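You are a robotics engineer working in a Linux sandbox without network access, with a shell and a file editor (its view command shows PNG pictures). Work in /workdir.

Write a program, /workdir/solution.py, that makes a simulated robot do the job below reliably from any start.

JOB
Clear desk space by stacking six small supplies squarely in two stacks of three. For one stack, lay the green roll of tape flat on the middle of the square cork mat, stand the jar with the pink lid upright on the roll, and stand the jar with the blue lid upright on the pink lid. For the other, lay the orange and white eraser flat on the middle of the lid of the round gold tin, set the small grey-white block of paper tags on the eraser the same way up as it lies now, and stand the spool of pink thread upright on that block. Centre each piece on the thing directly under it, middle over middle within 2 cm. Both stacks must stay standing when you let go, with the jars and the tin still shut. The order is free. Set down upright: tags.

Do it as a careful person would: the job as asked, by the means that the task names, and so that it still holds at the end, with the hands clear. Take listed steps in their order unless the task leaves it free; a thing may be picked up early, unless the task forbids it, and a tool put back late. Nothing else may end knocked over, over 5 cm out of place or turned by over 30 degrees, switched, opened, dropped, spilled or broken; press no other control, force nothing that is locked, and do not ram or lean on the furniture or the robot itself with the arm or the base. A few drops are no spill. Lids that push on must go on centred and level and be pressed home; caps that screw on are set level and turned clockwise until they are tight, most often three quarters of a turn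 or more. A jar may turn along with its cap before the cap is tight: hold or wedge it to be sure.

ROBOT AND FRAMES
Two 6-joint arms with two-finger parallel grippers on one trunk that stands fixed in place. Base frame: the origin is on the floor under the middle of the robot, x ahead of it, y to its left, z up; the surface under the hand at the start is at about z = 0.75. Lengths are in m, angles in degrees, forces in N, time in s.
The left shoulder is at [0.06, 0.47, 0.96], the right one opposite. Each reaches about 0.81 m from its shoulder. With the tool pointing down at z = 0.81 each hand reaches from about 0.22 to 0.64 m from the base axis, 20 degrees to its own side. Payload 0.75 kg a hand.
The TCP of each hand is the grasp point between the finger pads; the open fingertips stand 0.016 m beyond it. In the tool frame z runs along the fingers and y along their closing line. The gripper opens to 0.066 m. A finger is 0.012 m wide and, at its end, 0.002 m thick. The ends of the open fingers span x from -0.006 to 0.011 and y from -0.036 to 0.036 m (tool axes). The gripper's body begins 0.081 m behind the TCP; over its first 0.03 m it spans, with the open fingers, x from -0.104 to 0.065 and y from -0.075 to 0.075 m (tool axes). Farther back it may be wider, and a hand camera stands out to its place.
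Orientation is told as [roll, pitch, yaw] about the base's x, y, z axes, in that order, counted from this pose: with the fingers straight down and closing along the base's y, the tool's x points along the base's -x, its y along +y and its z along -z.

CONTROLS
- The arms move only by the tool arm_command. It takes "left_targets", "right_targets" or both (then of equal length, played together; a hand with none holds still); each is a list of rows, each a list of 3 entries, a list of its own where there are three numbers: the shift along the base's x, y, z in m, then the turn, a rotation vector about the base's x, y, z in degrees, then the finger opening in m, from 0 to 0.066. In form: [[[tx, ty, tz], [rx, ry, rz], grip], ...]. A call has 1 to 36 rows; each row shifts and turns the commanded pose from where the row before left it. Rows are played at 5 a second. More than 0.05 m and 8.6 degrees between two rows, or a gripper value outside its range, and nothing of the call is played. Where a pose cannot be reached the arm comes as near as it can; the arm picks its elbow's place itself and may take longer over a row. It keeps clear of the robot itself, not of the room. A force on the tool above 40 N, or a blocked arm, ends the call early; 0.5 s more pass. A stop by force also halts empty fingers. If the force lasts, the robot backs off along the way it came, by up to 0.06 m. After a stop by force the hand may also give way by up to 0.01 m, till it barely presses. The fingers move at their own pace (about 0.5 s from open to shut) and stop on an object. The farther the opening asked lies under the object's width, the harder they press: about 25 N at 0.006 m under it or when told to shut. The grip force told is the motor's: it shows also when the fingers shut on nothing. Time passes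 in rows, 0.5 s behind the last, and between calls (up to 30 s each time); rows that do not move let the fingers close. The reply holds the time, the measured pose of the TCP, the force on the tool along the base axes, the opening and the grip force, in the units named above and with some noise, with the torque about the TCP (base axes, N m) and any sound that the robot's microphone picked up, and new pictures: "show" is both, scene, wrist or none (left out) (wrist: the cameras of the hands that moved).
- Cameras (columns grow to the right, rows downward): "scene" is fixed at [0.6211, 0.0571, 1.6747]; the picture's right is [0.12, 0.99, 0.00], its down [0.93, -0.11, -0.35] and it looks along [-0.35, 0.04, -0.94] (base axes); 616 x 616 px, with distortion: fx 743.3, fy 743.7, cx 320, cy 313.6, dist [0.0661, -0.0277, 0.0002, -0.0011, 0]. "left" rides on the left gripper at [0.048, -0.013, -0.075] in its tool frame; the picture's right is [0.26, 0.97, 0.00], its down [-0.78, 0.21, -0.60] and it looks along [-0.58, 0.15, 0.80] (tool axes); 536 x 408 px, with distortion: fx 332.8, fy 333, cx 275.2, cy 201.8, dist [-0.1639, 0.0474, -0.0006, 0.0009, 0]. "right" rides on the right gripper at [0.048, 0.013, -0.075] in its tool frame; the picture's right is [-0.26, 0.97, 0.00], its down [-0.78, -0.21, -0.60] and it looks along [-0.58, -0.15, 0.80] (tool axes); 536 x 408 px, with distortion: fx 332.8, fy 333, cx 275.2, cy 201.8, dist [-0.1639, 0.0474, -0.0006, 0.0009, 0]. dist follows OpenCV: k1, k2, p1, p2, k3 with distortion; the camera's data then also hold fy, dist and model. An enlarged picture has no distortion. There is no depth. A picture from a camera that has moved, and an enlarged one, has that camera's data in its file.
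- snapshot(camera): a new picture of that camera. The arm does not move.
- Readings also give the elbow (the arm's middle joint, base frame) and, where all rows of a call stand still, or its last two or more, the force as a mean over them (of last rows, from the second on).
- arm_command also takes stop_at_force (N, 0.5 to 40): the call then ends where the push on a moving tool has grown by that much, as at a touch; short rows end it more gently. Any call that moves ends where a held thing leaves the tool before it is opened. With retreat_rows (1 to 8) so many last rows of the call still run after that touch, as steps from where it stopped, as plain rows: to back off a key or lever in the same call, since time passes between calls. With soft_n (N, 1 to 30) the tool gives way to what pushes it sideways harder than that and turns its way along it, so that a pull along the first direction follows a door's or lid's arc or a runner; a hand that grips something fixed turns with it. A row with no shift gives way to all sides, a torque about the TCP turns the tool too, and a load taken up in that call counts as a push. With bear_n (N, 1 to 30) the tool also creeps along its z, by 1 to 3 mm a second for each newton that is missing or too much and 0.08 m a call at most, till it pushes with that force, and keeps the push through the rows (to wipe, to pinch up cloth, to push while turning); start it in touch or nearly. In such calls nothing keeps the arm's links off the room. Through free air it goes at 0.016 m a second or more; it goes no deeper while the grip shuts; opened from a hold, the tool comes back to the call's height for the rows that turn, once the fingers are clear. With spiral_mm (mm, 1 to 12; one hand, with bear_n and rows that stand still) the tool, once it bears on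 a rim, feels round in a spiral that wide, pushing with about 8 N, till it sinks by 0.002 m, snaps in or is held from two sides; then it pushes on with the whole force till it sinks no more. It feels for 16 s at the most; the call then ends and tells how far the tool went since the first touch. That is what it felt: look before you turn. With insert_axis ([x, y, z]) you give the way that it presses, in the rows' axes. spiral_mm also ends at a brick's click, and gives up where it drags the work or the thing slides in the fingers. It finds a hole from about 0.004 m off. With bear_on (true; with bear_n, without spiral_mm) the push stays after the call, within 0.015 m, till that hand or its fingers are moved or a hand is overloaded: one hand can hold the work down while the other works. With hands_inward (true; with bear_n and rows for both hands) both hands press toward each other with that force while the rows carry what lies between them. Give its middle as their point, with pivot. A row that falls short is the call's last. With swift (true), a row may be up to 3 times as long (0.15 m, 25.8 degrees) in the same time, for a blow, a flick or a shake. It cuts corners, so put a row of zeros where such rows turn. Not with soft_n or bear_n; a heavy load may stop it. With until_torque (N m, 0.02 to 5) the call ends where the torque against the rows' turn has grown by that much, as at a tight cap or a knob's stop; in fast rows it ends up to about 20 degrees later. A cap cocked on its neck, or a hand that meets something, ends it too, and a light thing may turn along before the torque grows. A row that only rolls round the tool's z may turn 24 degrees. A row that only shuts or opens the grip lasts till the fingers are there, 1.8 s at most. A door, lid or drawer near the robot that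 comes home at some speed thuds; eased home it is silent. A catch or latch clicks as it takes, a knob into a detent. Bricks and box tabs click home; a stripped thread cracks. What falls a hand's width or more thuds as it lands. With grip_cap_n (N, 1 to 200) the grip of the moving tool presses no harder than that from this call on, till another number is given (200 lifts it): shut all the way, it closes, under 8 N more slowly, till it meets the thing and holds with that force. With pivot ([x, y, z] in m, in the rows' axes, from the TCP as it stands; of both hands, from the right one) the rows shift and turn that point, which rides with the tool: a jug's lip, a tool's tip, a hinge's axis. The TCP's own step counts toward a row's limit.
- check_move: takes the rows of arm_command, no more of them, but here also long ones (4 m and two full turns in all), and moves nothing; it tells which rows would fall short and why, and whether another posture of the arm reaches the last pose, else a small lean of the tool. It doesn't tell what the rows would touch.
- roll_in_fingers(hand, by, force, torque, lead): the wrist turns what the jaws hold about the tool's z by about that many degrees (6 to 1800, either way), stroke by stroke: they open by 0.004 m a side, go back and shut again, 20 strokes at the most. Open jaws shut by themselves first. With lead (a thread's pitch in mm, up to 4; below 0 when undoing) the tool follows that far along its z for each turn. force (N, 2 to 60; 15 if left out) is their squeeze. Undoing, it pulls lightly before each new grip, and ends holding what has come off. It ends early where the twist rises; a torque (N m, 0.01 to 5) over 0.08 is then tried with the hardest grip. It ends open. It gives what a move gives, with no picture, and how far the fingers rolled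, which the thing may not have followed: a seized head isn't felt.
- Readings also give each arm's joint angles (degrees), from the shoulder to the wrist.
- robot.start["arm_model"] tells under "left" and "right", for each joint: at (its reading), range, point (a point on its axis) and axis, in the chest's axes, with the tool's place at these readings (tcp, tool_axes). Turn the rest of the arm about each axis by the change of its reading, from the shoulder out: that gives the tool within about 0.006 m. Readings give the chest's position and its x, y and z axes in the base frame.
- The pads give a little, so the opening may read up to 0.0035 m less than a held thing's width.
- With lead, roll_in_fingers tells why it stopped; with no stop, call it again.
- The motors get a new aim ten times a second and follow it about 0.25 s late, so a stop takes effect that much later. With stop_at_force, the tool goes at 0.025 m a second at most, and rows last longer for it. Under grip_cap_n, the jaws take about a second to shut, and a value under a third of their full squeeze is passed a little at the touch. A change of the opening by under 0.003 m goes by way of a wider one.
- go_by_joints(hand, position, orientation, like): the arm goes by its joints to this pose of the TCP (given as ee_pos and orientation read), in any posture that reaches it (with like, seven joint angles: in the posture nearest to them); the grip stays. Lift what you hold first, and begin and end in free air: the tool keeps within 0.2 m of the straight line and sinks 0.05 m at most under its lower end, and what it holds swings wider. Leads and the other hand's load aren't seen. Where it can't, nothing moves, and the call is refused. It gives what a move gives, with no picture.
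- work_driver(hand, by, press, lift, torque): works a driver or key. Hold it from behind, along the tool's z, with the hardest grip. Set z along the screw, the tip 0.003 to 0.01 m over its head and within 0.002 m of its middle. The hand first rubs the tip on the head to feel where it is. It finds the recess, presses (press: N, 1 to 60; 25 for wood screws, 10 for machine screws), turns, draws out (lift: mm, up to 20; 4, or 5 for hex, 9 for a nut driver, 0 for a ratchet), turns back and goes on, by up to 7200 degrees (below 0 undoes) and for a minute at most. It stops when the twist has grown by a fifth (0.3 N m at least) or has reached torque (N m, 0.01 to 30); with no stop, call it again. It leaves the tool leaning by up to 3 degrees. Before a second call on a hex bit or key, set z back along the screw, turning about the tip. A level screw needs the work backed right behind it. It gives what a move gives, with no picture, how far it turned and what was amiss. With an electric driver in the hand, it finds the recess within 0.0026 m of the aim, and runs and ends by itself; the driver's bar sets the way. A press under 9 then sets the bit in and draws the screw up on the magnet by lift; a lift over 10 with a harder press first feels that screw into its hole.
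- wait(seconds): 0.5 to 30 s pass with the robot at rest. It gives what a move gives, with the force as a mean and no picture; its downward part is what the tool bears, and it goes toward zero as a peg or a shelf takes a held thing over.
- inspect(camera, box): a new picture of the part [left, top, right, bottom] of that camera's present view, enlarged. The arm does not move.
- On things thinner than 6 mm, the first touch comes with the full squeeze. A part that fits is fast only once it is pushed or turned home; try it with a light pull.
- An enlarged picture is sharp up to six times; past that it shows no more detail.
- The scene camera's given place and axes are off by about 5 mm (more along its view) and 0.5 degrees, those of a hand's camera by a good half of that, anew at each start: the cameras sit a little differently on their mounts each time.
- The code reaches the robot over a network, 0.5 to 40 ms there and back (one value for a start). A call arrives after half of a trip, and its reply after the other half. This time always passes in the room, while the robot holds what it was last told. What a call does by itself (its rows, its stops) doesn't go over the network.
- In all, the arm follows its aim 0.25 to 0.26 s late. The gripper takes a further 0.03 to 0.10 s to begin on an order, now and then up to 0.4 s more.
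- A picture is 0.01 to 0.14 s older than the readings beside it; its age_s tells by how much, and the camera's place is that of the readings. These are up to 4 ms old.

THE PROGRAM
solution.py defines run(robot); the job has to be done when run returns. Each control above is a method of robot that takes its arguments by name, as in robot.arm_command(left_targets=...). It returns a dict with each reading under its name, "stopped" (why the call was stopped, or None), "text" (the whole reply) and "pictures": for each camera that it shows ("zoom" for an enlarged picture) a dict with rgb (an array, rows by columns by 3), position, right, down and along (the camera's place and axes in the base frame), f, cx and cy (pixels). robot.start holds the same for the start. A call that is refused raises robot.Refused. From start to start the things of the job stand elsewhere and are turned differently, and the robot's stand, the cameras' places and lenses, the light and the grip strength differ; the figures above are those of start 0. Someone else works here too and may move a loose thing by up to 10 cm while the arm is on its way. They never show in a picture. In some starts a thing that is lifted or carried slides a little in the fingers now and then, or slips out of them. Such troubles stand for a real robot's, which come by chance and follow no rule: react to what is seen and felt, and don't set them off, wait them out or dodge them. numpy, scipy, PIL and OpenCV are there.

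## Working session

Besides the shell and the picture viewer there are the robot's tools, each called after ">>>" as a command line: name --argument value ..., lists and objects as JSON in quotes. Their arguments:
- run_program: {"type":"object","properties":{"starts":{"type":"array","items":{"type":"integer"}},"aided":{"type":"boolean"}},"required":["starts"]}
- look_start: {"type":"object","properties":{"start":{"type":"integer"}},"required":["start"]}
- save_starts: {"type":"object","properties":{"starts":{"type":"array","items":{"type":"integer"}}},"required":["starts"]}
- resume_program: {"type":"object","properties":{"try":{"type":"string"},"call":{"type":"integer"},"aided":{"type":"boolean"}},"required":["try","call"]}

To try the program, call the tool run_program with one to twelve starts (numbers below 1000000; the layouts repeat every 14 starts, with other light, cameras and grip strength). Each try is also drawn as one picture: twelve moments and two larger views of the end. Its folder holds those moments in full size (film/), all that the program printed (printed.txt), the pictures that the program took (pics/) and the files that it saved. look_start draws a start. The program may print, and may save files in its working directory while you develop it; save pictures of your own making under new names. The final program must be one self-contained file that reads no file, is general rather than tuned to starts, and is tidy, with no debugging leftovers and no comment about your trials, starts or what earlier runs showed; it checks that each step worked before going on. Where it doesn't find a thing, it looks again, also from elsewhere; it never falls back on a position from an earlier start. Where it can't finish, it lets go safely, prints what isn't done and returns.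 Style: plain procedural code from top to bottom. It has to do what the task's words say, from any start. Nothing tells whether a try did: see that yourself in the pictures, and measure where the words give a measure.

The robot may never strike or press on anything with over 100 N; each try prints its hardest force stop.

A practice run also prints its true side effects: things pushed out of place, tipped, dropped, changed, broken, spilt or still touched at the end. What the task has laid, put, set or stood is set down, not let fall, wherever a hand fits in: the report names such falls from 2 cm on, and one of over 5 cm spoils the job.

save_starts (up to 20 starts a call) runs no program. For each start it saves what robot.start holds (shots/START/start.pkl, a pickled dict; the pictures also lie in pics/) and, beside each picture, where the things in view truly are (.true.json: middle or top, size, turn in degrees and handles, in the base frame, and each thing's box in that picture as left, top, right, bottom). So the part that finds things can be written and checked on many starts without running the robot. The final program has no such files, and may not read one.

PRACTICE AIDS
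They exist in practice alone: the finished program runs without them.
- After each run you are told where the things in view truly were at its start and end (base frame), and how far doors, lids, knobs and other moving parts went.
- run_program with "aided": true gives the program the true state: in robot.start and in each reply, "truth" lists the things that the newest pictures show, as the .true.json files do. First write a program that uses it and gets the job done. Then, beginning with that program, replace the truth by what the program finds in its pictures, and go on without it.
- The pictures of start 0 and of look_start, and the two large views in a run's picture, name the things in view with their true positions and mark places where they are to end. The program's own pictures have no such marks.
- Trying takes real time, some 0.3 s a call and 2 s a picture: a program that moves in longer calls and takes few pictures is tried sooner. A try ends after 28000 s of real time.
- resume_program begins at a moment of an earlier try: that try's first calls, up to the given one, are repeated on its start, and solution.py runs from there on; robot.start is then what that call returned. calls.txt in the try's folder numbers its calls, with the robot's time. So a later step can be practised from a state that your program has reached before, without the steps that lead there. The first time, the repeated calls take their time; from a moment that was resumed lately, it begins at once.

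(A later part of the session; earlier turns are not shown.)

>>> run_program --starts '[4,5,6,7,8,10,11,12,13,14]'

```text
start 4: the program ran to its end; ended at 408 s after 258 calls; force stops 0; side effects: none; picture: runs/007_start4/film.png
truly, at the start (base frame, m): insulating tape middle [0.401, 0.268, 0.759], turned 149.0 degrees; cork drying mat top [0.488, 0.125, 0.755], turned -90.0 degrees; pearl bead jar middle [0.507, -0.025, 0.788], turned -90.0 degrees; bugle bead jar middle [0.407, -0.025, 0.783], turned -90.0 degrees; pearl bead jar lid middle [0.507, -0.025, 0.823], turned -90.0 degrees; eraser middle [0.397, -0.14, 0.756], turned -90.0 degrees; candle tin lid middle [0.477, -0.175, 0.774], turned -90.0 degrees; price tag pad middle [0.405, -0.259, 0.762], turned -90.0 degrees; thread spool middle [0.321, -0.059, 0.771], turned -70.0 degrees; bugle bead jar lid middle [0.407, -0.025, 0.813], turned -90.0 degrees; cork drying mat middle [0.488, 0.125, 0.753], turned -90.0 degrees; ring light middle [0.641, 0.114, 0.955], turned -90.0 degrees; gold candle tin middle [0.477, -0.175, 0.765], turned -90.0 degrees; ring light key middle [0.617, 0.12, 0.772], slid to -0.0 (shut 0.0, open 0.002); wide glue brush middle [0.615, -0.068, 0.756], turned -86.0 degrees
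truly, at the end (base frame, m): insulating tape middle [0.487, 0.124, 0.765], turned 129.0 degrees; pearl bead jar middle [0.487, 0.124, 0.813], turned -90.0 degrees; bugle bead jar middle [0.486, 0.124, 0.888], turned -72.0 degrees; pearl bead jar lid middle [0.487, 0.124, 0.848], turned -90.0 degrees; eraser middle [0.481, -0.172, 0.79], turned -120.0 degrees; candle tin lid middle [0.478, -0.175, 0.774], turned -90.0 degrees; price tag pad middle [0.483, -0.167, 0.808], turned -118.0 degrees; thread spool middle [0.321, -0.059, 0.771], turned -70.0 degrees
truly, parts that move: ring light key slides from 0 (shut) to 2 (open) mm: -0 at the start, -0 to -0 on the way, -0 at the end
failed tags at call 182
failed spool at call 225
failed spool at call 240
failed spool at call 252
The stack on the mat stands.
Not done: the spool is not on the tags.
calls 258 cpu 116

start 5: the program ran to its end; ended at 594 s after 221 calls; force stops 0; side effects: none; picture: runs/007_start5/film.png
truly, at the start (base frame, m): insulating tape middle [0.322, 0.262, 0.759], turned 167.0 degrees; cork drying mat top [0.488, 0.125, 0.755], turned -90.0 degrees; pearl bead jar middle [0.507, -0.025, 0.788], turned -90.0 degrees; bugle bead jar middle [0.407, -0.025, 0.783], turned -90.0 degrees; pearl bead jar lid middle [0.507, -0.025, 0.823], turned -90.0 degrees; eraser middle [0.301, -0.188, 0.756], turned -90.0 degrees; candle tin lid middle [0.477, -0.175, 0.774], turned -90.0 degrees; price tag pad middle [0.4, -0.269, 0.762], turned -90.0 degrees; thread spool middle [0.291, -0.016, 0.771], turned -57.0 degrees; bugle bead jar lid middle [0.407, -0.025, 0.813], turned -90.0 degrees; gold candle tin middle [0.477, -0.175, 0.765], turned -90.0 degrees; cork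 drying mat middle [0.488, 0.125, 0.753], turned -90.0 degrees; ring light middle [0.641, 0.114, 0.955], turned -90.0 degrees; ring light key middle [0.617, 0.12, 0.772], slid to -0.0 (shut 0.0, open 0.002)
truly, at the end (base frame, m): insulating tape middle [0.489, 0.124, 0.765], turned 154.0 degrees; cork drying mat top [0.488, 0.125, 0.755], turned -90.0 degrees; pearl bead jar middle [0.49, 0.122, 0.813], turned -90.0 degrees; bugle bead jar middle [0.489, 0.12, 0.888], turned -74.0 degrees; pearl bead jar lid middle [0.49, 0.122, 0.848], turned -90.0 degrees; eraser middle [0.301, -0.188, 0.756], turned -90.0 degrees; candle tin lid middle [0.477, -0.175, 0.774], turned -90.0 degrees; price tag pad middle [0.4, -0.269, 0.762], turned -90.0 degrees; thread spool middle [0.291, -0.016, 0.771], turned -57.0 degrees
truly, parts that move: ring light key slides from 0 (shut) to 2 (open) mm: -0 at the start, -0 to -0 on the way, -0 at the end
The stack on the mat stands.
Not done: the eraser is not on the tin.
calls 221 cpu 250

start 6: the program ran to its end; ended at 333 s after 204 calls; force stops 0; side effects: none; picture: runs/007_start6/film.png
truly, at the start (base frame, m): insulating tape middle [0.313, 0.248, 0.759], turned -51.0 degrees; cork drying mat top [0.488, 0.175, 0.755], turned -90.0 degrees; pearl bead jar middle [0.507, 0.025, 0.788], turned -90.0 degrees; bugle bead jar middle [0.407, 0.025, 0.783], turned -90.0 degrees; pearl bead jar lid middle [0.507, 0.025, 0.823], turned -90.0 degrees; eraser middle [0.291, -0.01, 0.756], turned -90.0 degrees; candle tin lid middle [0.478, -0.125, 0.774], turned -90.0 degrees; price tag pad middle [0.409, -0.111, 0.762], turned -90.0 degrees; thread spool middle [0.318, 0.092, 0.771],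 turned 4.0 degrees; ring light middle [0.641, 0.164, 0.955], turned -90.0 degrees; bugle bead jar lid middle [0.407, 0.025, 0.813], turned -90.0 degrees; cork drying mat middle [0.488, 0.175, 0.753], turned -90.0 degrees; gold candle tin middle [0.478, -0.125, 0.765], turned -90.0 degrees; ring light key middle [0.617, 0.17, 0.772], slid to -0.0 (shut 0.0, open 0.002); brush water cup middle [0.755, 0.162, 0.793], turned -90.0 degrees; wide glue brush middle [0.615, -0.018, 0.756], turned -86.0 degrees
truly, at the end (base frame, m): insulating tape middle [0.488, 0.173, 0.765], turned -62.0 degrees; cork drying mat top [0.487, 0.175, 0.755], turned -90.0 degrees; pearl bead jar middle [0.488, 0.172, 0.813], turned -61.0 degrees; bugle bead jar middle [0.49, 0.174, 0.888], turned -89.0 degrees; pearl bead jar lid middle [0.488, 0.172, 0.848], turned -61.0 degrees; eraser middle [0.477, -0.122, 0.79], turned -120.0 degrees; candle tin lid middle [0.476, -0.124, 0.774], turned -90.0 degrees; price tag pad middle [0.479, -0.122, 0.808], turned -121.0 degrees; thread spool middle [0.481, -0.12, 0.841], turned -13.0 degrees; bugle bead jar lid middle [0.49, 0.174, 0.918], turned -89.0 degrees
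truly, parts that move: ring light key slides from 0 (shut) to 2 (open) mm: -0 at the start, -0 to -0 on the way, -0 at the end
The stack on the mat stands.
The stack on the tin stands.
calls 204 cpu 111

start 7: the program ran to its end; ended at 271 s after 143 calls; force stops 0; side effects: none; picture: runs/007_start7/film.png
truly, at the start (base frame, m): insulating tape middle [0.266, 0.306, 0.759], turned 124.0 degrees; cork drying mat top [0.408, 0.246, 0.755], turned 90.0 degrees; pearl bead jar middle [0.458, 0.075, 0.788], turned -90.0 degrees; bugle bead jar middle [0.358, 0.075, 0.783], turned -90.0 degrees; pearl bead jar lid middle [0.458, 0.075, 0.823], turned -90.0 degrees; eraser middle [0.237, 0.093, 0.756], turned -90.0 degrees; candle tin lid middle [0.427, -0.075, 0.774], turned -90.0 degrees; price tag pad middle [0.342, -0.228, 0.762], turned -90.0 degrees; thread spool middle [0.281, 0.207, 0.771], turned 71.0 degrees; ring light middle [0.591, 0.214, 0.955], turned -90.0 degrees; bugle bead jar lid middle [0.358, 0.075, 0.813], turned -90.0 degrees; cork drying mat middle [0.408, 0.246, 0.753], turned 90.0 degrees; gold candle tin middle [0.427, -0.075, 0.765], turned -90.0 degrees; ring light key middle [0.567, 0.22, 0.772], slid to -0.0 (shut 0.0, open 0.002); wide glue brush middle [0.565, 0.032, 0.756], turned -86.0 degrees; brush water cup middle [0.705, 0.212, 0.793], turned -90.0 degrees
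truly, at the end (base frame, m): insulating tape middle [0.412, 0.244, 0.765], turned 136.0 degrees; pearl bead jar middle [0.412, 0.243, 0.813], turned -74.0 degrees; bugle bead jar middle [0.412, 0.242, 0.888], turned -74.0 degrees; pearl bead jar lid middle [0.412, 0.243, 0.848], turned -74.0 degrees; eraser middle [0.237, 0.093, 0.756], turned -90.0 degrees; candle tin lid middle [0.427, -0.075, 0.774], turned -90.0 degrees; price tag pad middle [0.342, -0.228, 0.762], turned -90.0 degrees; thread spool middle [0.281, 0.207, 0.771], turned 71.0 degrees; bugle bead jar lid middle [0.412, 0.242, 0.918], turned -74.0 degrees; cork drying mat middle [0.408, 0.246, 0.753], turned 90.0 degrees
truly, parts that move: ring light key slides from 0 (shut) to 2 (open) mm: -0 at the start, -0 to -0 on the way, -0 at the end
failed eraser at call 111
failed eraser at call 123
failed eraser at call 135
The stack on the mat stands.
Not done: the eraser is not on the tin.
calls 143 cpu 89

start 8: the program ran to its end; ended at 330 s after 200 calls; force stops 0; side effects: none; picture: runs/007_start8/film.png
truly, at the start (base frame, m): insulating tape middle [0.342, 0.334, 0.759], turned 104.0 degrees; cork drying mat top [0.47, 0.168, 0.755], turned 1.0 degrees; pearl bead jar middle [0.508, 0.025, 0.788], turned -90.0 degrees; bugle bead jar middle [0.408, 0.025, 0.783], turned -90.0 degrees; pearl bead jar lid middle [0.508, 0.025, 0.823], turned -90.0 degrees; eraser middle [0.357, -0.199, 0.756], turned -90.0 degrees; candle tin lid middle [0.477, -0.125, 0.774], turned -90.0 degrees; price tag pad middle [0.388, -0.1, 0.762], turned -90.0 degrees; thread spool middle [0.308, 0.108, 0.771], turned -21.0 degrees; bugle bead jar lid middle [0.408, 0.025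, 0.813], turned -90.0 degrees; gold candle tin middle [0.477, -0.125, 0.765], turned -90.0 degrees; ring light middle [0.641, 0.164, 0.955], turned -90.0 degrees; cork drying mat middle [0.47, 0.168, 0.753], turned 1.0 degrees; wide glue brush middle [0.615, -0.018, 0.756], turned -86.0 degrees; ring light key middle [0.617, 0.17, 0.772], slid to -0.0 (shut 0.0, open 0.002)
truly, at the end (base frame, m): insulating tape middle [0.471, 0.168, 0.765], turned 81.0 degrees; pearl bead jar middle [0.471, 0.166, 0.813], turned -61.0 degrees; bugle bead jar middle [0.471, 0.166, 0.888], turned -89.0 degrees; pearl bead jar lid middle [0.471, 0.166, 0.848], turned -61.0 degrees; eraser middle [0.477, -0.126, 0.79], turned -119.0 degrees; candle tin lid middle [0.477, -0.125, 0.774], turned -90.0 degrees; price tag pad middle [0.474, -0.127, 0.808], turned -116.0 degrees; thread spool middle [0.476, -0.127, 0.841], turned -36.0 degrees; bugle bead jar lid middle [0.471, 0.166, 0.918], turned -89.0 degrees
truly, parts that move: ring light key slides from 0 (shut) to 2 (open) mm: -0 at the start, -0 to -0 on the way, -0 at the end
The stack on the mat stands.
The stack on the tin stands.
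calls 200 cpu 105

start 10: the program ran to its end; ended at 337 s after 202 calls; force stops 0; side effects: none; picture: runs/007_start10/film.png
truly, at the start (base frame, m): insulating tape middle [0.316, 0.202, 0.759], turned -145.0 degrees; cork drying mat top [0.463, 0.155, 0.755], turned 7.0 degrees; pearl bead jar middle [0.507, 0.025, 0.788], turned -90.0 degrees; bugle bead jar middle [0.407, 0.025, 0.783], turned -90.0 degrees; pearl bead jar lid middle [0.507, 0.025, 0.823], turned -90.0 degrees; eraser middle [0.29, -0.049, 0.756], turned -90.0 degrees; candle tin lid middle [0.478, -0.125, 0.774], turned -90.0 degrees; price tag pad middle [0.39, -0.076, 0.762], turned -90.0 degrees; thread spool middle [0.287, 0.081, 0.771], turned -167.0 degrees; bugle bead jar lid middle [0.407, 0.025, 0.813], turned -90.0 degrees; gold candle tin middle [0.478, -0.125, 0.765], turned -90.0 degrees; ring light middle [0.641, 0.164, 0.955], turned -90.0 degrees; cork drying mat middle [0.463, 0.155, 0.753], turned 7.0 degrees; wide glue brush middle [0.615, -0.018, 0.756], turned -86.0 degrees; ring light key middle [0.617, 0.17, 0.772], slid to -0.0 (shut 0.0, open 0.002)
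truly, at the end (base frame, m): insulating tape middle [0.466, 0.152, 0.765], turned -147.0 degrees; pearl bead jar middle [0.467, 0.152, 0.813], turned -103.0 degrees; bugle bead jar middle [0.464, 0.151, 0.888], turned -105.0 degrees; pearl bead jar lid middle [0.467, 0.152, 0.848], turned -103.0 degrees; eraser middle [0.477, -0.123, 0.79], turned -120.0 degrees; candle tin lid middle [0.476, -0.124, 0.774], turned -90.0 degrees; price tag pad middle [0.479, -0.122, 0.808], turned -119.0 degrees; thread spool middle [0.287, 0.081, 0.771], turned -167.0 degrees
truly, parts that move: ring light key slides from 0 (shut) to 2 (open) mm: -0 at the start, -0 to -0 on the way, -0 at the end
failed spool at call 178
failed spool at call 187
failed spool at call 196
The stack on the mat stands.
Not done: the spool is not on the tags.
calls 202 cpu 105

start 11: the program ran to its end; ended at 341 s after 213 calls; force stops 0; side effects: none; picture: runs/007_start11/film.png
truly, at the start (base frame, m): insulating tape middle [0.335, 0.298, 0.759], turned 43.0 degrees; cork drying mat top [0.46, 0.158, 0.755], turned 95.0 degrees; pearl bead jar middle [0.508, 0.025, 0.788], turned -90.0 degrees; bugle bead jar middle [0.408, 0.025, 0.783], turned -90.0 degrees; pearl bead jar lid middle [0.508, 0.025, 0.823], turned -90.0 degrees; eraser middle [0.338, -0.159, 0.756], turned -90.0 degrees; candle tin lid middle [0.477, -0.125, 0.774], turned -90.0 degrees; price tag pad middle [0.29, -0.197, 0.762], turned -90.0 degrees; thread spool middle [0.324, 0.074, 0.771], turned -166.0 degrees; bugle bead jar lid middle [0.408, 0.025, 0.813], turned -90.0 degrees; gold candle tin middle [0.477, -0.125, 0.765], turned -90.0 degrees; cork drying mat middle [0.46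, 0.158, 0.753], turned 95.0 degrees; ring light middle [0.641, 0.164, 0.955], turned -90.0 degrees; wide glue brush middle [0.615, -0.018, 0.756], turned -86.0 degrees; ring light key middle [0.617, 0.17, 0.772], slid to -0.0 (shut 0.0, open 0.002)
truly, at the end (base frame, m): insulating tape middle [0.462, 0.157, 0.765], turned 25.0 degrees; pearl bead jar middle [0.462, 0.156, 0.813], turned -60.0 degrees; bugle bead jar middle [0.463, 0.156, 0.888], turned -91.0 degrees; pearl bead jar lid middle [0.462, 0.156, 0.848], turned -60.0 degrees; eraser middle [0.479, -0.126, 0.79], turned -86.0 degrees; candle tin lid middle [0.478, -0.125, 0.774], turned -90.0 degrees; price tag pad middle [0.479, -0.125, 0.808], turned -86.0 degrees; thread spool middle [0.48, -0.124, 0.841], turned -179.0 degrees; bugle bead jar lid middle [0.463, 0.156, 0.918], turned -91.0 degrees
truly, parts that move: ring light key slides from 0 (shut) to 2 (open) mm: -0 at the start, -0 to -0 on the way, -0 at the end
failed tags at call 139
The stack on the mat stands.
The stack on the tin stands.
calls 213 cpu 108

start 12: the program ran to its end; ended at 198 s after 122 calls; force stops 0; side effects: none; picture: runs/007_start12/film.png
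truly, at the start (base frame, m): insulating tape middle [0.245, 0.146, 0.759], turned -90.0 degrees; cork drying mat top [0.438, 0.125, 0.755], turned -90.0 degrees; pearl bead jar middle [0.457, -0.025, 0.788], turned -90.0 degrees; bugle bead jar middle [0.357, -0.025, 0.783], turned -90.0 degrees; pearl bead jar lid middle [0.457, -0.025, 0.823], turned -90.0 degrees; eraser middle [0.346, -0.106, 0.756], turned -90.0 degrees; candle tin lid middle [0.427, -0.175, 0.774], turned -90.0 degrees; price tag pad middle [0.299, -0.209, 0.762], turned -90.0 degrees; thread spool middle [0.263, 0.007, 0.771], turned -102.0 degrees; bugle bead jar lid middle [0.357, -0.025, 0.813], turned -90.0 degrees; ring light middle [0.591, 0.114, 0.955], turned -90.0 degrees; cork drying mat middle [0.438, 0.125, 0.753], turned -90.0 degrees; ring light key middle [0.567, 0.12, 0.772], slid to -0.0 (shut 0.0, open 0.002); gold candle tin middle [0.427, -0.175, 0.765], turned -90.0 degrees; wide glue brush middle [0.565, -0.068, 0.756], turned -86.0 degrees; brush water cup middle [0.705, 0.112, 0.793], turned -90.0 degrees
truly, at the end (base frame, m): insulating tape middle [0.245, 0.146, 0.759], turned -90.0 degrees; cork drying mat top [0.438, 0.125, 0.755], turned -90.0 degrees; pearl bead jar middle [0.457, -0.025, 0.788], turned -90.0 degrees; bugle bead jar middle [0.357, -0.025, 0.783], turned -90.0 degrees; pearl bead jar lid middle [0.457, -0.025, 0.823], turned -90.0 degrees; eraser middle [0.346, -0.106, 0.756], turned -90.0 degrees; candle tin lid middle [0.427, -0.175, 0.774], turned -90.0 degrees; price tag pad middle [0.299, -0.209, 0.762], turned -90.0 degrees; thread spool middle [0.263, 0.007, 0.771], turned -102.0 degrees; long dinner candle middle [0.576, -0.445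, 0.761], turned 180.0 degrees
truly, parts that move: ring light key slides from 0 (shut) to 2 (open) mm: -0 at the start, -0 to -0 on the way, -0 at the end
failed tape at call 21
failed tape at call 37
failed tape at call 53
failed eraser at call 76
failed eraser at call 93
failed eraser at call 110
Not done: the tape is not on the mat.
Not done: the eraser is not on the tin.
calls 122 cpu 73

start 13: the program ran to its end; ended at 403 s after 226 calls; force stops 0; side effects: none; picture: runs/007_start13/film.png
truly, at the start (base frame, m): insulating tape middle [0.404, 0.348, 0.759], turned 127.0 degrees; cork drying mat top [0.538, 0.175, 0.755], turned -90.0 degrees; pearl bead jar middle [0.557, 0.025, 0.788], turned -90.0 degrees; bugle bead jar middle [0.457, 0.025, 0.783], turned -90.0 degrees; pearl bead jar lid middle [0.557, 0.025, 0.823], turned -90.0 degrees; eraser middle [0.338, -0.139, 0.756], turned -90.0 degrees; candle tin lid middle [0.528, -0.125, 0.774], turned -90.0 degrees; price tag pad middle [0.415, -0.123, 0.762], turned -90.0 degrees; thread spool middle [0.428, 0.163, 0.771], turned -3.0 degrees; bugle bead jar lid middle [0.457, 0.025, 0.813], turned -90.0 degrees; gold candle tin middle [0.528, -0.125, 0.765], turned -90.0 degrees; ring light middle [0.691, 0.164, 0.955], turned -90.0 degrees; cork drying mat middle [0.538, 0.175, 0.753], turned -90.0 degrees; wide glue brush middle [0.665, -0.018, 0.756], turned -86.0 degrees; ring light key middle [0.667, 0.17, 0.772], slid to -0.0 (shut 0.0, open 0.002)
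truly, at the end (base frame, m): insulating tape middle [0.54, 0.174, 0.765], turned 93.0 degrees; pearl bead jar middle [0.539, 0.173, 0.813], turned -74.0 degrees; bugle bead jar middle [0.54, 0.171, 0.888], turned -75.0 degrees; pearl bead jar lid middle [0.539, 0.173, 0.848], turned -74.0 degrees; eraser middle [0.527, -0.125, 0.79], turned -119.0 degrees; candle tin lid middle [0.526, -0.124, 0.774], turned -90.0 degrees; price tag pad middle [0.528, -0.123, 0.808], turned -120.0 degrees; thread spool middle [0.428, -0.004, 0.771], turned -14.0 degrees
truly, parts that move: ring light key slides from 0 (shut) to 2 (open) mm: -0 at the start, -0 to -0 on the way, -0 at the end
failed spool at call 206
failed spool at call 220
The stack on the mat stands.
Not done: the spool is not on the tags.
calls 226 cpu 118

start 14: the program ran to its end; ended at 333 s after 213 calls; force stops 0; side effects: none; picture: runs/007_start14/film.png
truly, at the start (base frame, m): insulating tape middle [0.409, 0.301, 0.759], turned 84.0 degrees; cork drying mat top [0.47, 0.174, 0.755], turned 3.0 degrees; pearl bead jar middle [0.507, 0.025, 0.788], turned -90.0 degrees; bugle bead jar middle [0.407, 0.025, 0.783], turned -90.0 degrees; pearl bead jar lid middle [0.507, 0.025, 0.823], turned -90.0 degrees; eraser middle [0.287, -0.004, 0.756], turned -90.0 degrees; candle tin lid middle [0.478, -0.125, 0.774], turned -90.0 degrees; price tag pad middle [0.382, -0.091, 0.762], turned -90.0 degrees; thread spool middle [0.358, 0.172, 0.771], turned 178.0 degrees; bugle bead jar lid middle [0.407, 0.025, 0.813], turned -90.0 degrees; ring light middle [0.641, 0.164, 0.955], turned -90.0 degrees; gold candle tin middle [0.478, -0.125, 0.765], turned -90.0 degrees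; cork drying mat middle [0.47, 0.174, 0.753], turned 3.0 degrees; ring light key middle [0.617, 0.17, 0.772], slid to -0.0 (shut 0.0, open 0.002); wide glue brush middle [0.615, -0.018, 0.756], turned -86.0 degrees
truly, at the end (base frame, m): insulating tape middle [0.471, 0.174, 0.765], turned 75.0 degrees; pearl bead jar middle [0.471, 0.174, 0.813], turned -105.0 degrees; bugle bead jar middle [0.472, 0.174, 0.888], turned -105.0 degrees; pearl bead jar lid middle [0.471, 0.174, 0.848], turned -105.0 degrees; eraser middle [0.477, -0.125, 0.79], turned -120.0 degrees; candle tin lid middle [0.478, -0.125, 0.774], turned -90.0 degrees; price tag pad middle [0.478, -0.124, 0.808], turned -120.0 degrees; thread spool middle [0.477, -0.124, 0.841], turned 112.0 degrees; bugle bead jar lid middle [0.472, 0.174, 0.918], turned -105.0 degrees
truly, parts that move: ring light key slides from 0 (shut) to 2 (open) mm: -0 at the start, -0 to -0 on the way, -0 at the end
failed spool at call 208
The stack on the mat stands.
The stack on the tin stands.
calls 213 cpu 108
```

```bash
cd /workdir; ls; ls dev dev/src; wc -l dev/src/*; cat dev/src/10_things.py dev/src/20_vision.py
```

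```text
dev
pics
runs
shots
solution.py
start0
dev:
a.png
b.png
build.sh
c.png
ed.py
fing.py
fing2.py
fric.py
fric2.py
fric3.py
lib.py
lst.py
m2.py
mont.py
old_30_hand.py
reg.pkl
see.py
src
t_fr.py
t_fr2.py
t_fr3.py
t_fr4.py
t_joint.py
t_mask.py
t_plan.py
t_reg.py
t_scene.py
t_zoom.py
tc.py
tr.sh
trace.py

dev/src:
10_things.py
20_vision.py
30_arm.py
40_hand_camera.py
50_plan.py
60_survey.py
70_steps.py
  167 dev/src/10_things.py
  269 dev/src/20_vision.py
  140 dev/src/30_arm.py
  166 dev/src/40_hand_camera.py
  142 dev/src/50_plan.py
   90 dev/src/60_survey.py
  152 dev/src/70_steps.py
 1126 total
"""Stack six desk supplies in two stacks of three.

The scene camera maps the desk by fitting a simple solid model of each thing to the picture.
The hand cameras fit the same models to learn where the fingers truly are and how a held thing
sits in them. Each piece is taken, carried and set down by touch, and looked at again afterwards.
"""
import itertools

import cv2
import numpy as np
from scipy.linalg import block_diag
from scipy.spatial.transform import Rotation

# ---------------------------------------------------------------- the things

DESK_Z = 0.75
DESK_AREA = ((0.17, 0.68), (-0.42, 0.53))
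UP = np.array([0.0, 0.0, 1.0])
STACKS = (("mat", "tape", "pink jar", "blue jar"), ("tin", "eraser", "tags", "spool"))


def disc(radius, low, high, top, side, hole=0.0, rings=()):
    """An upright cylinder with the colours of its ends and side, and circles seen on its ends."""
    return dict(radius=radius, low=low, high=high, top=top, side=side, hole=hole, rings=rings)


def block(x_from, x_to, width, high, colour):
    """A box that lies along the thing's x."""
    return dict(radius=None, low=0.0, high=high, top=colour, side=colour,
                middle=np.array([(x_from + x_to) / 2, 0, high / 2]),
                half=np.array([x_to - x_from, width, high]) / 2)


# A thing's frame has its origin in the middle of its foot. Glass has no colour.
PARTS = {
    "mat": [block(-0.075, 0.075, 0.15, 0.0055, "gold")],
    "tape": [disc(0.031, 0, 0.019, "green", "green", hole=0.017, rings=(0.017, 0.02))],
    "pink jar": [disc(0.028, 0, 0.062, None, None), disc(0.0262, 0.066, 0.0795, "pink", "pink")],
    "blue jar": [disc(0.024, 0, 0.052, None, None), disc(0.0213, 0.056, 0.0695, "blue", "blue")],
    "tin": [disc(0.035, 0, 0.014, None, None), disc(0.0368, 0.014, 0.0335, "shiny", "gold", rings=(0.034,))],
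    "eraser": [block(-0.031, 0.0095, 0.022, 0.012, "orange"), block(0.0095, 0.031, 0.021, 0.0115, "white")],
    "tags": [block(-0.025, 0.025, 0.022, 0.024, "white")],
    "spool": [disc(0.014, 0, 0.003, "white", None), disc(0.012, 0.003, 0.04, None, "pink"),
              disc(0.014, 0.04, 0.043, "white", None, rings=(0.0033,))],
}
HEIGHT = {name: max(part["high"] for part in parts) for name, parts in PARTS.items()}


# ---------------------------------------------------------------- geometry

def unit(vectors):
    return vectors / np.maximum(np.linalg.norm(vectors, axis=-1, keepdims=True), 1e-12)


def turn(rotation_vector):
    return Rotation.from_rotvec(rotation_vector).as_matrix()


def turn_vector(rotation):
    return Rotation.from_matrix(rotation).as_rotvec()


def about(axis, degrees):
    return Rotation.from_euler(axis, degrees, degrees=True).as_matrix()


def pose_of(position, rotation=np.eye(3)):
    pose = np.eye(4)
    pose[:3, :3], pose[:3, 3] = rotation, position
    return pose


def inverse(pose):
    return pose_of(-pose[:3, 3] @ pose[:3, :3], pose[:3, :3].T)


def to_world(pose, points):
    return points @ pose[:3, :3].T + pose[:3, 3]


def to_local(pose, points):
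    return (points - pose[:3, 3]) @ pose[:3, :3]


def shifted(pose, shift):
    return pose_of(pose[:3, 3] + shift, pose[:3, :3])


def nudged(pose, step, pivot):
    """The pose shifted by step[:3] and turned by step[3:] about the pivot."""
    rotation = turn(step[3:])
    return pose_of(pivot + step[:3] + rotation @ (pose[:3, 3] - pivot), rotation @ pose[:3, :3])


def step_between(start, end):
    """The shift and the rotation vector that lead from one pose to another."""
    return np.r_[end[:3, 3] - start[:3, 3], turn_vector(end[:3, :3] @ start[:3, :3].T)]


def without(things, name):
    return {other: pose for other, pose in things.items() if other != name}


def middle_of(name, pose):
    return to_world(pose, UP * HEIGHT[name] / 2)


def distance_to(name, pose, points):
    """How far the points lie from the thing's surface; negative inside it."""
    local = to_local(pose, points)
    nearest = np.inf
    for part in PARTS[name]:
        if part["radius"]:
            radial = np.hypot(local[..., 0], local[..., 1])
            across = np.maximum(radial - part["radius"], part["hole"] - radial if part["hole"] else -1.0)
            gaps = np.stack([across, np.maximum(local[..., 2] - part["high"], part["low"] - local[..., 2])], -1)
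        else:
            gaps = np.abs(local - part["middle"]) - part["half"]
        nearest = np.minimum(nearest, np.linalg.norm(np.maximum(gaps, 0), axis=-1) + np.minimum(gaps.max(-1), 0))
    return nearest


def disc_samples(part):
    """Edge samples (point, tangent, both faces' normals) and face samples (point, normal, colour)."""
    edges, faces = [], []
    radius, inner = part["radius"], max(part["rings"]) if part["hole"] else 0.2 * part["radius"]
    for k, angle in enumerate(np.arange(36) * np.pi / 18):
        out = np.array([np.cos(angle), np.sin(angle), 0])
        for z, normal in ((part["high"], UP), (part["low"], -UP)):
            edges.append((out * radius + UP * z, np.cross(UP, out), normal, out))
            edges += [(out * ring + UP * z, np.cross(UP, out), normal, normal)
                      for ring in part["rings"] if ring > 0.01 or k % 4 == 0]
            faces.append((out * (inner + (radius - inner) * (0.3 + 0.2 * (k % 3))) + UP * z, normal, part["top"]))
        z = part["low"] + (part["high"] - part["low"]) * (0.25 + 0.25 * (k % 3))
        faces.append((out * radius + UP * z, out, part["side"]))
    return edges, faces


def block_samples(part):
    """As disc_samples, for a box."""
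    edges, faces = [], []
    axes, half = np.eye(3), part["half"]
    for a, b, c in ((0, 1, 2), (1, 2, 0), (2, 0, 1)):
        count = int(np.clip(half[a] / 0.0017, 1, 28))
        for sign_b, sign_c in itertools.product((-1, 1), repeat=2):
            edges += [(part["middle"] + half * (t * axes[a] + sign_b * axes[b] + sign_c * axes[c]),
                       axes[a], sign_b * axes[b], sign_c * axes[c]) for t in np.linspace(-1, 1, count + 2)[1:-1]]
        for sign, s, t in itertools.product((-1, 1), *[np.linspace(-0.65, 0.65, 4)] * 2):
            faces.append((part["middle"] + half * (sign * axes[a] + s * axes[b] + t * axes[c]),
                          sign * axes[a], part["top"] if min(half[b], half[c]) > 0.004 else None))
    return edges, faces


def model_of(name):
    edges, faces, hull = [], [], []
    for part in PARTS[name]:
        more_edges, more_faces = disc_samples(part) if part["radius"] else block_samples(part)
        hull += [edge[0] for edge in more_edges]
        edges += more_edges if part["top"] else []
        faces += [face for face in more_faces if face[2]]
    return dict(edges=np.array(edges), faces=np.array([face[:2] for face in faces]),
                colours=np.array([face[2] for face in faces]), hull=np.array(hull))


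MODELS = {name: model_of(name) for name in PARTS}


# ---------------------------------------------------------------- pictures

def view_of(picture):
    """A picture freed of distortion, with its camera's pose and a mask of the pixels that count."""
    rgb = np.ascontiguousarray(picture["rgb"], np.uint8)
    lens = np.array([[picture["f"], 0, picture["cx"]], [0, picture.get("fy", picture["f"]), picture["cy"]], [0, 0, 1]])
    dist = np.array(picture["dist"], float) if "dist" in picture else np.zeros(5)
    pad = 50 if dist[0] < -0.05 else 4
    wide = lens + np.array([[0, 0, pad], [0, 0, pad], [0, 0, 0]])
    rows, columns = rgb.shape[:2]
    u, v = cv2.initUndistortRectifyMap(lens, dist, None, wide, (columns + 2 * pad, rows + 2 * pad), cv2.CV_32F)
    axes = turn(turn_vector(np.array([picture["right"], picture["down"], picture["along"]], float).T))
    image = cv2.remap(rgb.astype(np.float32), u, v, cv2.INTER_LINEAR, borderMode=cv2.BORDER_REPLICATE)
    return dict(image=cv2.GaussianBlur(image, (0, 0), 0.7), lens=wide, pose=pose_of(picture["position"], axes),
                free=(u > 2) & (v > 2) & (u < columns - 3) & (v < rows - 3), maps={})


def project(view, points):
    seen = to_local(view["pose"], points) @ view["lens"].T
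    return seen[..., :2] / np.maximum(seen[..., 2:], 1e-4)


def pixel_values(layer, pixels):
    columns = np.clip(pixels[..., 0] + 0.5, 0, layer.shape[1] - 1).astype(int)
    rows = np.clip(pixels[..., 1] + 0.5, 0, layer.shape[0] - 1).astype(int)
    return layer[rows, columns]


def pixels_per_metre(view, point):
    return view["lens"][0, 0] / max(to_local(view["pose"], point)[2], 0.03)


def edge_normals(view, points, tangents):
    along = unit(project(view, points + 1e-4 * tangents) - project(view, points))
    return np.stack([-along[..., 1], along[..., 0]], -1)


def ramp(values, zero, one):
    return np.clip((values - zero) / (one - zero), 0, 1)


def colour_map(view, colour):
    """For each pixel, from 0 to 1, how well it matches the named colour."""
    if colour not in view["maps"]:
        hue, saturation, value = cv2.split(cv2.cvtColor(view["image"] / 255, cv2.COLOR_RGB2HSV))

        def tint(middle, width, least_saturation, least_value):
            return (ramp(np.abs((hue - middle + 180) % 360 - 180), width + 6, width)
                    * ramp(saturation, least_saturation - 0.1, least_saturation)
                    * ramp(value, 0.6 * least_value, least_value))

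        white = ramp(saturation, 0.36, 0.26) * ramp(value - saturation, 0.1, 0.3)
        gold = tint(32, 13, 0.42, 0.2)
        view["maps"].update(green=tint(115, 40, 0.35, 0.12), blue=tint(215, 22, 0.35, 0.12),
                            pink=tint(342, 19, 0.24, 0.2), orange=tint(24, 14, 0.62, 0.35), gold=gold,
                            white=white, shiny=np.maximum(gold, ramp(value, 0.75, 0.9)))
    return view["maps"][colour]


def edge_map(view, blur):
    """For each pixel, the doubled direction of its edge as a complex number, of length 1 at a clear edge."""
    blur = 1.5 ** np.clip(np.round(np.log(blur) / np.log(1.5)), -1, 4)
    if blur not in view["maps"]:
        image = cv2.GaussianBlur(view["image"], (0, 0), blur)
        scale = 2.5 * np.hypot(blur, 1.0) / 8 / (image.mean(2, keepdims=True) + 30)
        slope = (cv2.Sobel(image, cv2.CV_32F, 1, 0) + 1j * cv2.Sobel(image, cv2.CV_32F, 0, 1)) * scale
        view["maps"][blur] = ((slope ** 2).mean(2) / ((np.abs(slope) ** 2).mean(2) + 0.12 ** 2)).astype(np.complex64)
    return view["maps"][blur]


def unhidden(points, eye, things):
    """Which of the points no thing hides from the eye."""
    rays = unit(eye - points)
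    steps = np.r_[np.arange(0.0015, 0.03, 0.0015), np.arange(0.03, 0.2, 0.005)]
    trail = points[:, None] + rays[:, None] * steps[:, None]
    shown = np.ones(len(points), bool)
    for name, pose in things.items():
        near = np.linalg.norm(np.cross(middle_of(name, pose) - points, rays), axis=1) < 0.055
        if name != "mat" and near.any():
            shown[near] &= distance_to(name, pose, trail[near]).min(1) > -0.0003
    return shown


def outline(view, name, pose, things):
    """The edges and coloured faces of a thing that should show from this camera."""
    model, eye = MODELS[name], to_local(pose, view["pose"][:3, 3])
    edges, faces = model["edges"], model["faces"]
    edges = edges[np.einsum("ijk,ik->ij", edges[:, 2:], eye - edges[:, 0]).max(1) > 0, :2]
    for part in PARTS[name]:
        if part["radius"] and part["side"] and np.hypot(*eye[:2]) > 1.2 * part["radius"]:
            count = int((part["high"] - part["low"]) * np.hypot(*unit(eye)[:2]) / 0.003)
            for sign, z in itertools.product((-1, 1), np.linspace(part["low"], part["high"], count + 2)[1:-1]):
                angle = np.arctan2(eye[1], eye[0]) + sign * np.arccos(part["radius"] / np.hypot(*eye[:2]))
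                edges = np.r_[edges, [[(part["radius"] * np.cos(angle), part["radius"] * np.sin(angle), z), UP]]]
    facing = (faces[:, 1] * unit(eye - faces[:, 0])).sum(1)
    points = to_world(pose, np.r_[edges[:, 0], faces[:, 0]])
    own = unhidden(points, view["pose"][:3, 3], {name: pose}) & np.r_[np.ones(len(edges), bool), facing > 0.25]
    shown = own & unhidden(points, view["pose"][:3, 3], {n: p for n, p in things.items() if n != name})
    edge_shown, face_shown = shown[:len(edges)], shown[len(edges):]
    return dict(edges=points[:len(edges)][edge_shown], tangents=edges[edge_shown, 1] @ pose[:3, :3].T,
                faces=points[len(edges):][face_shown], colours=model["colours"][face_shown],
                facing=facing[face_shown], whole=max(own[:len(edges)].sum(), 1))


def colour_match(view, shape, shifts):
    """For each shift of the outline, how well its faces show their colours; the worst colour counts most."""
    pixels = project(view, shape["faces"] + shifts[:, None])
    weights = pixel_values(view["free"], pixels) * shape["facing"] ** 2
    match = np.minimum(weights.sum(1), 1.0)
    for colour in set(shape["colours"]):
        own = shape["colours"] == colour
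        hits = (pixel_values(colour_map(view, colour), pixels[:, own]) * weights[:, own]).sum(1)
        match = match * (hits + 1) / (weights[:, own].sum(1) + 1)
    return match


def best_shift(view, name, pose, shifts, tolerance, things):
    """Of the shifts of this pose, the one that best matches the picture: (score, pose)."""
    shape = outline(view, name, pose, things)
    if len(shape["edges"]) < 8:
        return 0.0, pose
    colour = colour_match(view, shape, shifts)
    likely = colour >= 0.6 * colour.max()
    shifts, colour = shifts[likely], colour[likely]
    pixels = project(view, shape["edges"] + shifts[:, None])
    normals = edge_normals(view, shape["edges"], shape["tangents"]) @ [1, -1j]
    layer = edge_map(view, 0.6 * tolerance * pixels_per_metre(view, middle_of(name, pose)))
    free = pixel_values(view["free"], pixels)
    agreement = ((pixel_values(layer, pixels) * normals ** 2).real * free).sum(1)
    scores = colour * agreement / (0.8 * free.sum(1) + 0.2 * len(normals))
    return scores.max(), shifted(pose, shifts[scores.argmax()])


def find_edges(view, pixels, normals, reach, dark_inside=False):
    """How many pixels along each normal the clearest edge nearby lies, and whether there is one."""
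    steps = np.arange(-np.ceil(reach) - 1, np.ceil(reach) + 1.1, 0.5)
    trail = (pixels[:, None] + normals[:, None] * steps[:, None]).astype(np.float32)
    sideways = (normals[:, None, ::-1] * [1, -1]).astype(np.float32)
    profile = sum(cv2.remap(view["image"], trail + k * sideways, None, cv2.INTER_LINEAR) for k in (-1, 0, 1)) / 3
    slope = profile[:, 2:] - profile[:, :-2]
    strength = np.maximum(slope[..., 0], 0) if dark_inside else np.sqrt((slope ** 2).mean(2))
    before, here, after = strength[:, :-2], strength[:, 1:-1], strength[:, 2:]
    peaks = (here >= before) & (here > after) & (here > 2.0)
    best = (peaks * np.sqrt(here) * np.exp(-(steps[2:-2] / reach) ** 2)).argmax(1)
    before, here, after, found = (layer[np.arange(len(best)), best] for layer in (before, here, after, peaks))
    return steps[2:-2][best] + 0.25 * found * (before - after) / np.minimum(before - 2 * here + after, -1e-6), found


def edge_equations(view, points, tangents, reach, dark_inside=False):
    """For edge points in view: the points, how their pixel moves with them, their miss and its weight."""
    pixels = project(view, points)
    free = pixel_values(view["free"], pixels)
    points, pixels = points[free], pixels[free]
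    if not len(points):
        return points, points, np.zeros(0), np.zeros(0)
    normals = edge_normals(view, points, tangents[free])
    misses, found = find_edges(view, pixels, normals, reach, dark_inside)
    slopes = np.stack([((project(view, points + 1e-5 * axis) - pixels) * normals).sum(1) / 1e-5
                       for axis in np.eye(3)], 1)
    return points, slopes, misses, found / (1 + (misses / (0.4 * reach)) ** 2)


def fit(view, things, slacks, camera_slack=np.zeros((6, 0)), pivot=np.zeros(3), first_reach=0.003):
    """Moves the things named in slacks, and the camera about the pivot, till their edges meet the picture's.

    A slack is a matrix whose columns are the likely errors of a pose, each a shift and a rotation vector.
    Returns the moved things, how much of each of the camera's errors was found, and that amount's covariance.
    """
    things, names, count = dict(things), list(slacks), camera_slack.shape[1]
    spread = block_diag(camera_slack, *slacks.values())
    total = np.zeros(spread.shape[1])
    for k, reach in enumerate(np.geomspace(first_reach, 0.0009, 9)):
        if k % 5 == 0:
            shapes = {n: (outline(view, n, things[n], things), inverse(things[n])) for n in names}
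        matrix, vector = np.eye(len(total)), -total
        for i, name in enumerate(names):
            shape, middle = shapes[name][0], middle_of(name, things[name])
            moved = things[name] @ shapes[name][1]
            scale = pixels_per_metre(view, middle)
            points, slopes, misses, weights = edge_equations(
                view, to_world(moved, shape["edges"]), shape["tangents"] @ moved[:3, :3].T, max(reach * scale, 1.5))
            rows = np.zeros((len(points), len(spread)))
            rows[:, :6] = -np.c_[slopes, np.cross(points - pivot, slopes)]
            rows[:, 6 * i + 6:6 * i + 12] = np.c_[slopes, np.cross(points - middle, slopes)]
            rows, weights = rows @ spread, weights / (1 + (0.0007 * scale) ** 2)
            matrix, vector = matrix + rows.T @ (rows * weights[:, None]), vector + rows.T @ (weights * misses)
        change = np.linalg.solve(matrix, vector)
        total += change
        steps = (spread @ change).reshape(-1, 6)
        view["pose"] = nudged(view["pose"], steps[0], pivot)
        for name, step in zip(names, steps[1:]):
            things[name] = nudged(things[name], step, middle_of(name, things[name]))
    return things, total[:count], np.linalg.inv(matrix)[:count, :count]


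def likeness(view, name, pose, things):
    """How well the picture shows the thing at this pose, and what share of it is in sight; both 0 to 1."""
    shape = outline(view, name, pose, things)
    reach = max(0.0012 * pixels_per_metre(view, middle_of(name, pose)), 1.8)
    points, _, misses, weights = edge_equations(view, shape["edges"], shape["tangents"], reach)
    if len(points) < 8:
        return 0.0, 0.0
    free = pixel_values(view["free"], project(view, shape["edges"]))
    normals = edge_normals(view, points, shape["tangents"][free])
    direction = pixel_values(edge_map(view, 0.7), project(view, points) + normals * misses[:, None])
    aligned = (direction * (normals @ [1, -1j]) ** 2).real > 0.7 * np.abs(direction)
    hits = (weights > 0) & (np.abs(misses) < 0.65 * reach) & aligned
    return hits.mean() * np.sqrt(colour_match(view, shape, np.zeros((1, 3)))[0]), len(points) / shape["whole"]


def level_shifts(radius, step):
    count = int(np.ceil(radius / step))
    return np.array([(x * step, y * step, 0) for x, y in itertools.product(range(-count, count + 1), repeat=2)])


SLIDING = np.diag([0.01, 0.01, 0, 0, 0, 0.2])
MAIN_COLOUR = {"mat": "gold", "tape": "green", "pink jar": "pink", "blue jar": "blue",
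               "tin": "shiny", "eraser": "orange", "tags": "white", "spool": "white"}
TURNS_TO_TRY = {"mat": range(0, 90, 3), "eraser": range(0, 360, 10), "tags": range(0, 180, 10)}


def first(pair):
    return pair[0]


def likely_spots(view, name, centred, things, cell, count):
    """Places on the desk, a cell apart and off the things, where the thing's main colour shows near edges."""
    model = MODELS[name]
    faces = to_world(centred, model["faces"][model["colours"] == MAIN_COLOUR[name], 0])
    step, size = 0.002, max(np.ptp(faces[:, :2], axis=0).min(), 0.01)
    x, y = np.meshgrid(*[np.arange(low, high + step, step) for low, high in DESK_AREA])
    points = np.stack([x + faces[:, 0].mean(), y + faces[:, 1].mean(), np.full(x.shape, faces[:, 2].max())], -1)
    pixels = project(view, points)
    free = pixel_values(view["free"], pixels).astype(np.float32)
    if name == "tin" and "mat" in things:
        free *= distance_to("mat", things["mat"], points * [1, 1, 0] + UP * DESK_Z) > 0.005
    colour = free * pixel_values(colour_map(view, MAIN_COLOUR[name]), pixels)
    edges = free * np.abs(pixel_values(edge_map(view, 1.0), pixels)) ** 2
    colour, edges = (cv2.GaussianBlur(layer, (0, 0), k * size / step) for layer, k in ((colour, 0.35), (edges, 0.7)))
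    chance = colour * np.sqrt(edges) * (colour > 0.15)
    spots = []
    while len(spots) < count and chance.max() > 0:
        best = np.unravel_index(chance.argmax(), chance.shape)
        spots.append((x[best], y[best]))
        chance[np.maximum(np.abs(x - x[best]), np.abs(y - y[best])) < 0.8 * cell] = 0
    return spots


def rated(view, name, pose, things, reach):
    """Slides the pose onto the picture's edges: (how surely the thing is there, pose)."""
    pose = fit(view, {**things, name: pose}, {name: SLIDING}, first_reach=reach)[0][name]
    match, share = likeness(view, name, pose, things)
    return match * ramp(share, 0.1, 0.4), pose


def search(view, name, resting, things):
    """The likeliest places of the thing, at the height and attitude of the resting pose: (sureness, pose)."""
    cell, step = (0.06, 0.004) if name == "mat" else (0.03, 0.002)
    centred = shifted(resting, -middle_of(name, resting) * [1, 1, 0])
    turns = TURNS_TO_TRY.get(name, (0,) if abs(resting[2, 2]) > 0.9 else range(0, 360, 10))
    found = []
    for x, y in likely_spots(view, name, centred, things, cell, 30 if len(turns) == 1 else 10):
        found.append(max((best_shift(view, name, pose_of((x, y, 0), about("z", angle)) @ centred,
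                                     level_shifts(cell / 2, step), step, things) for angle in turns), key=first))
    found = [rated(view, name, pose, things, 1.5 * step)
             for score, pose in sorted(found, key=first, reverse=True)[:4] if score > 0.1]
    return sorted(found, key=first, reverse=True)
```

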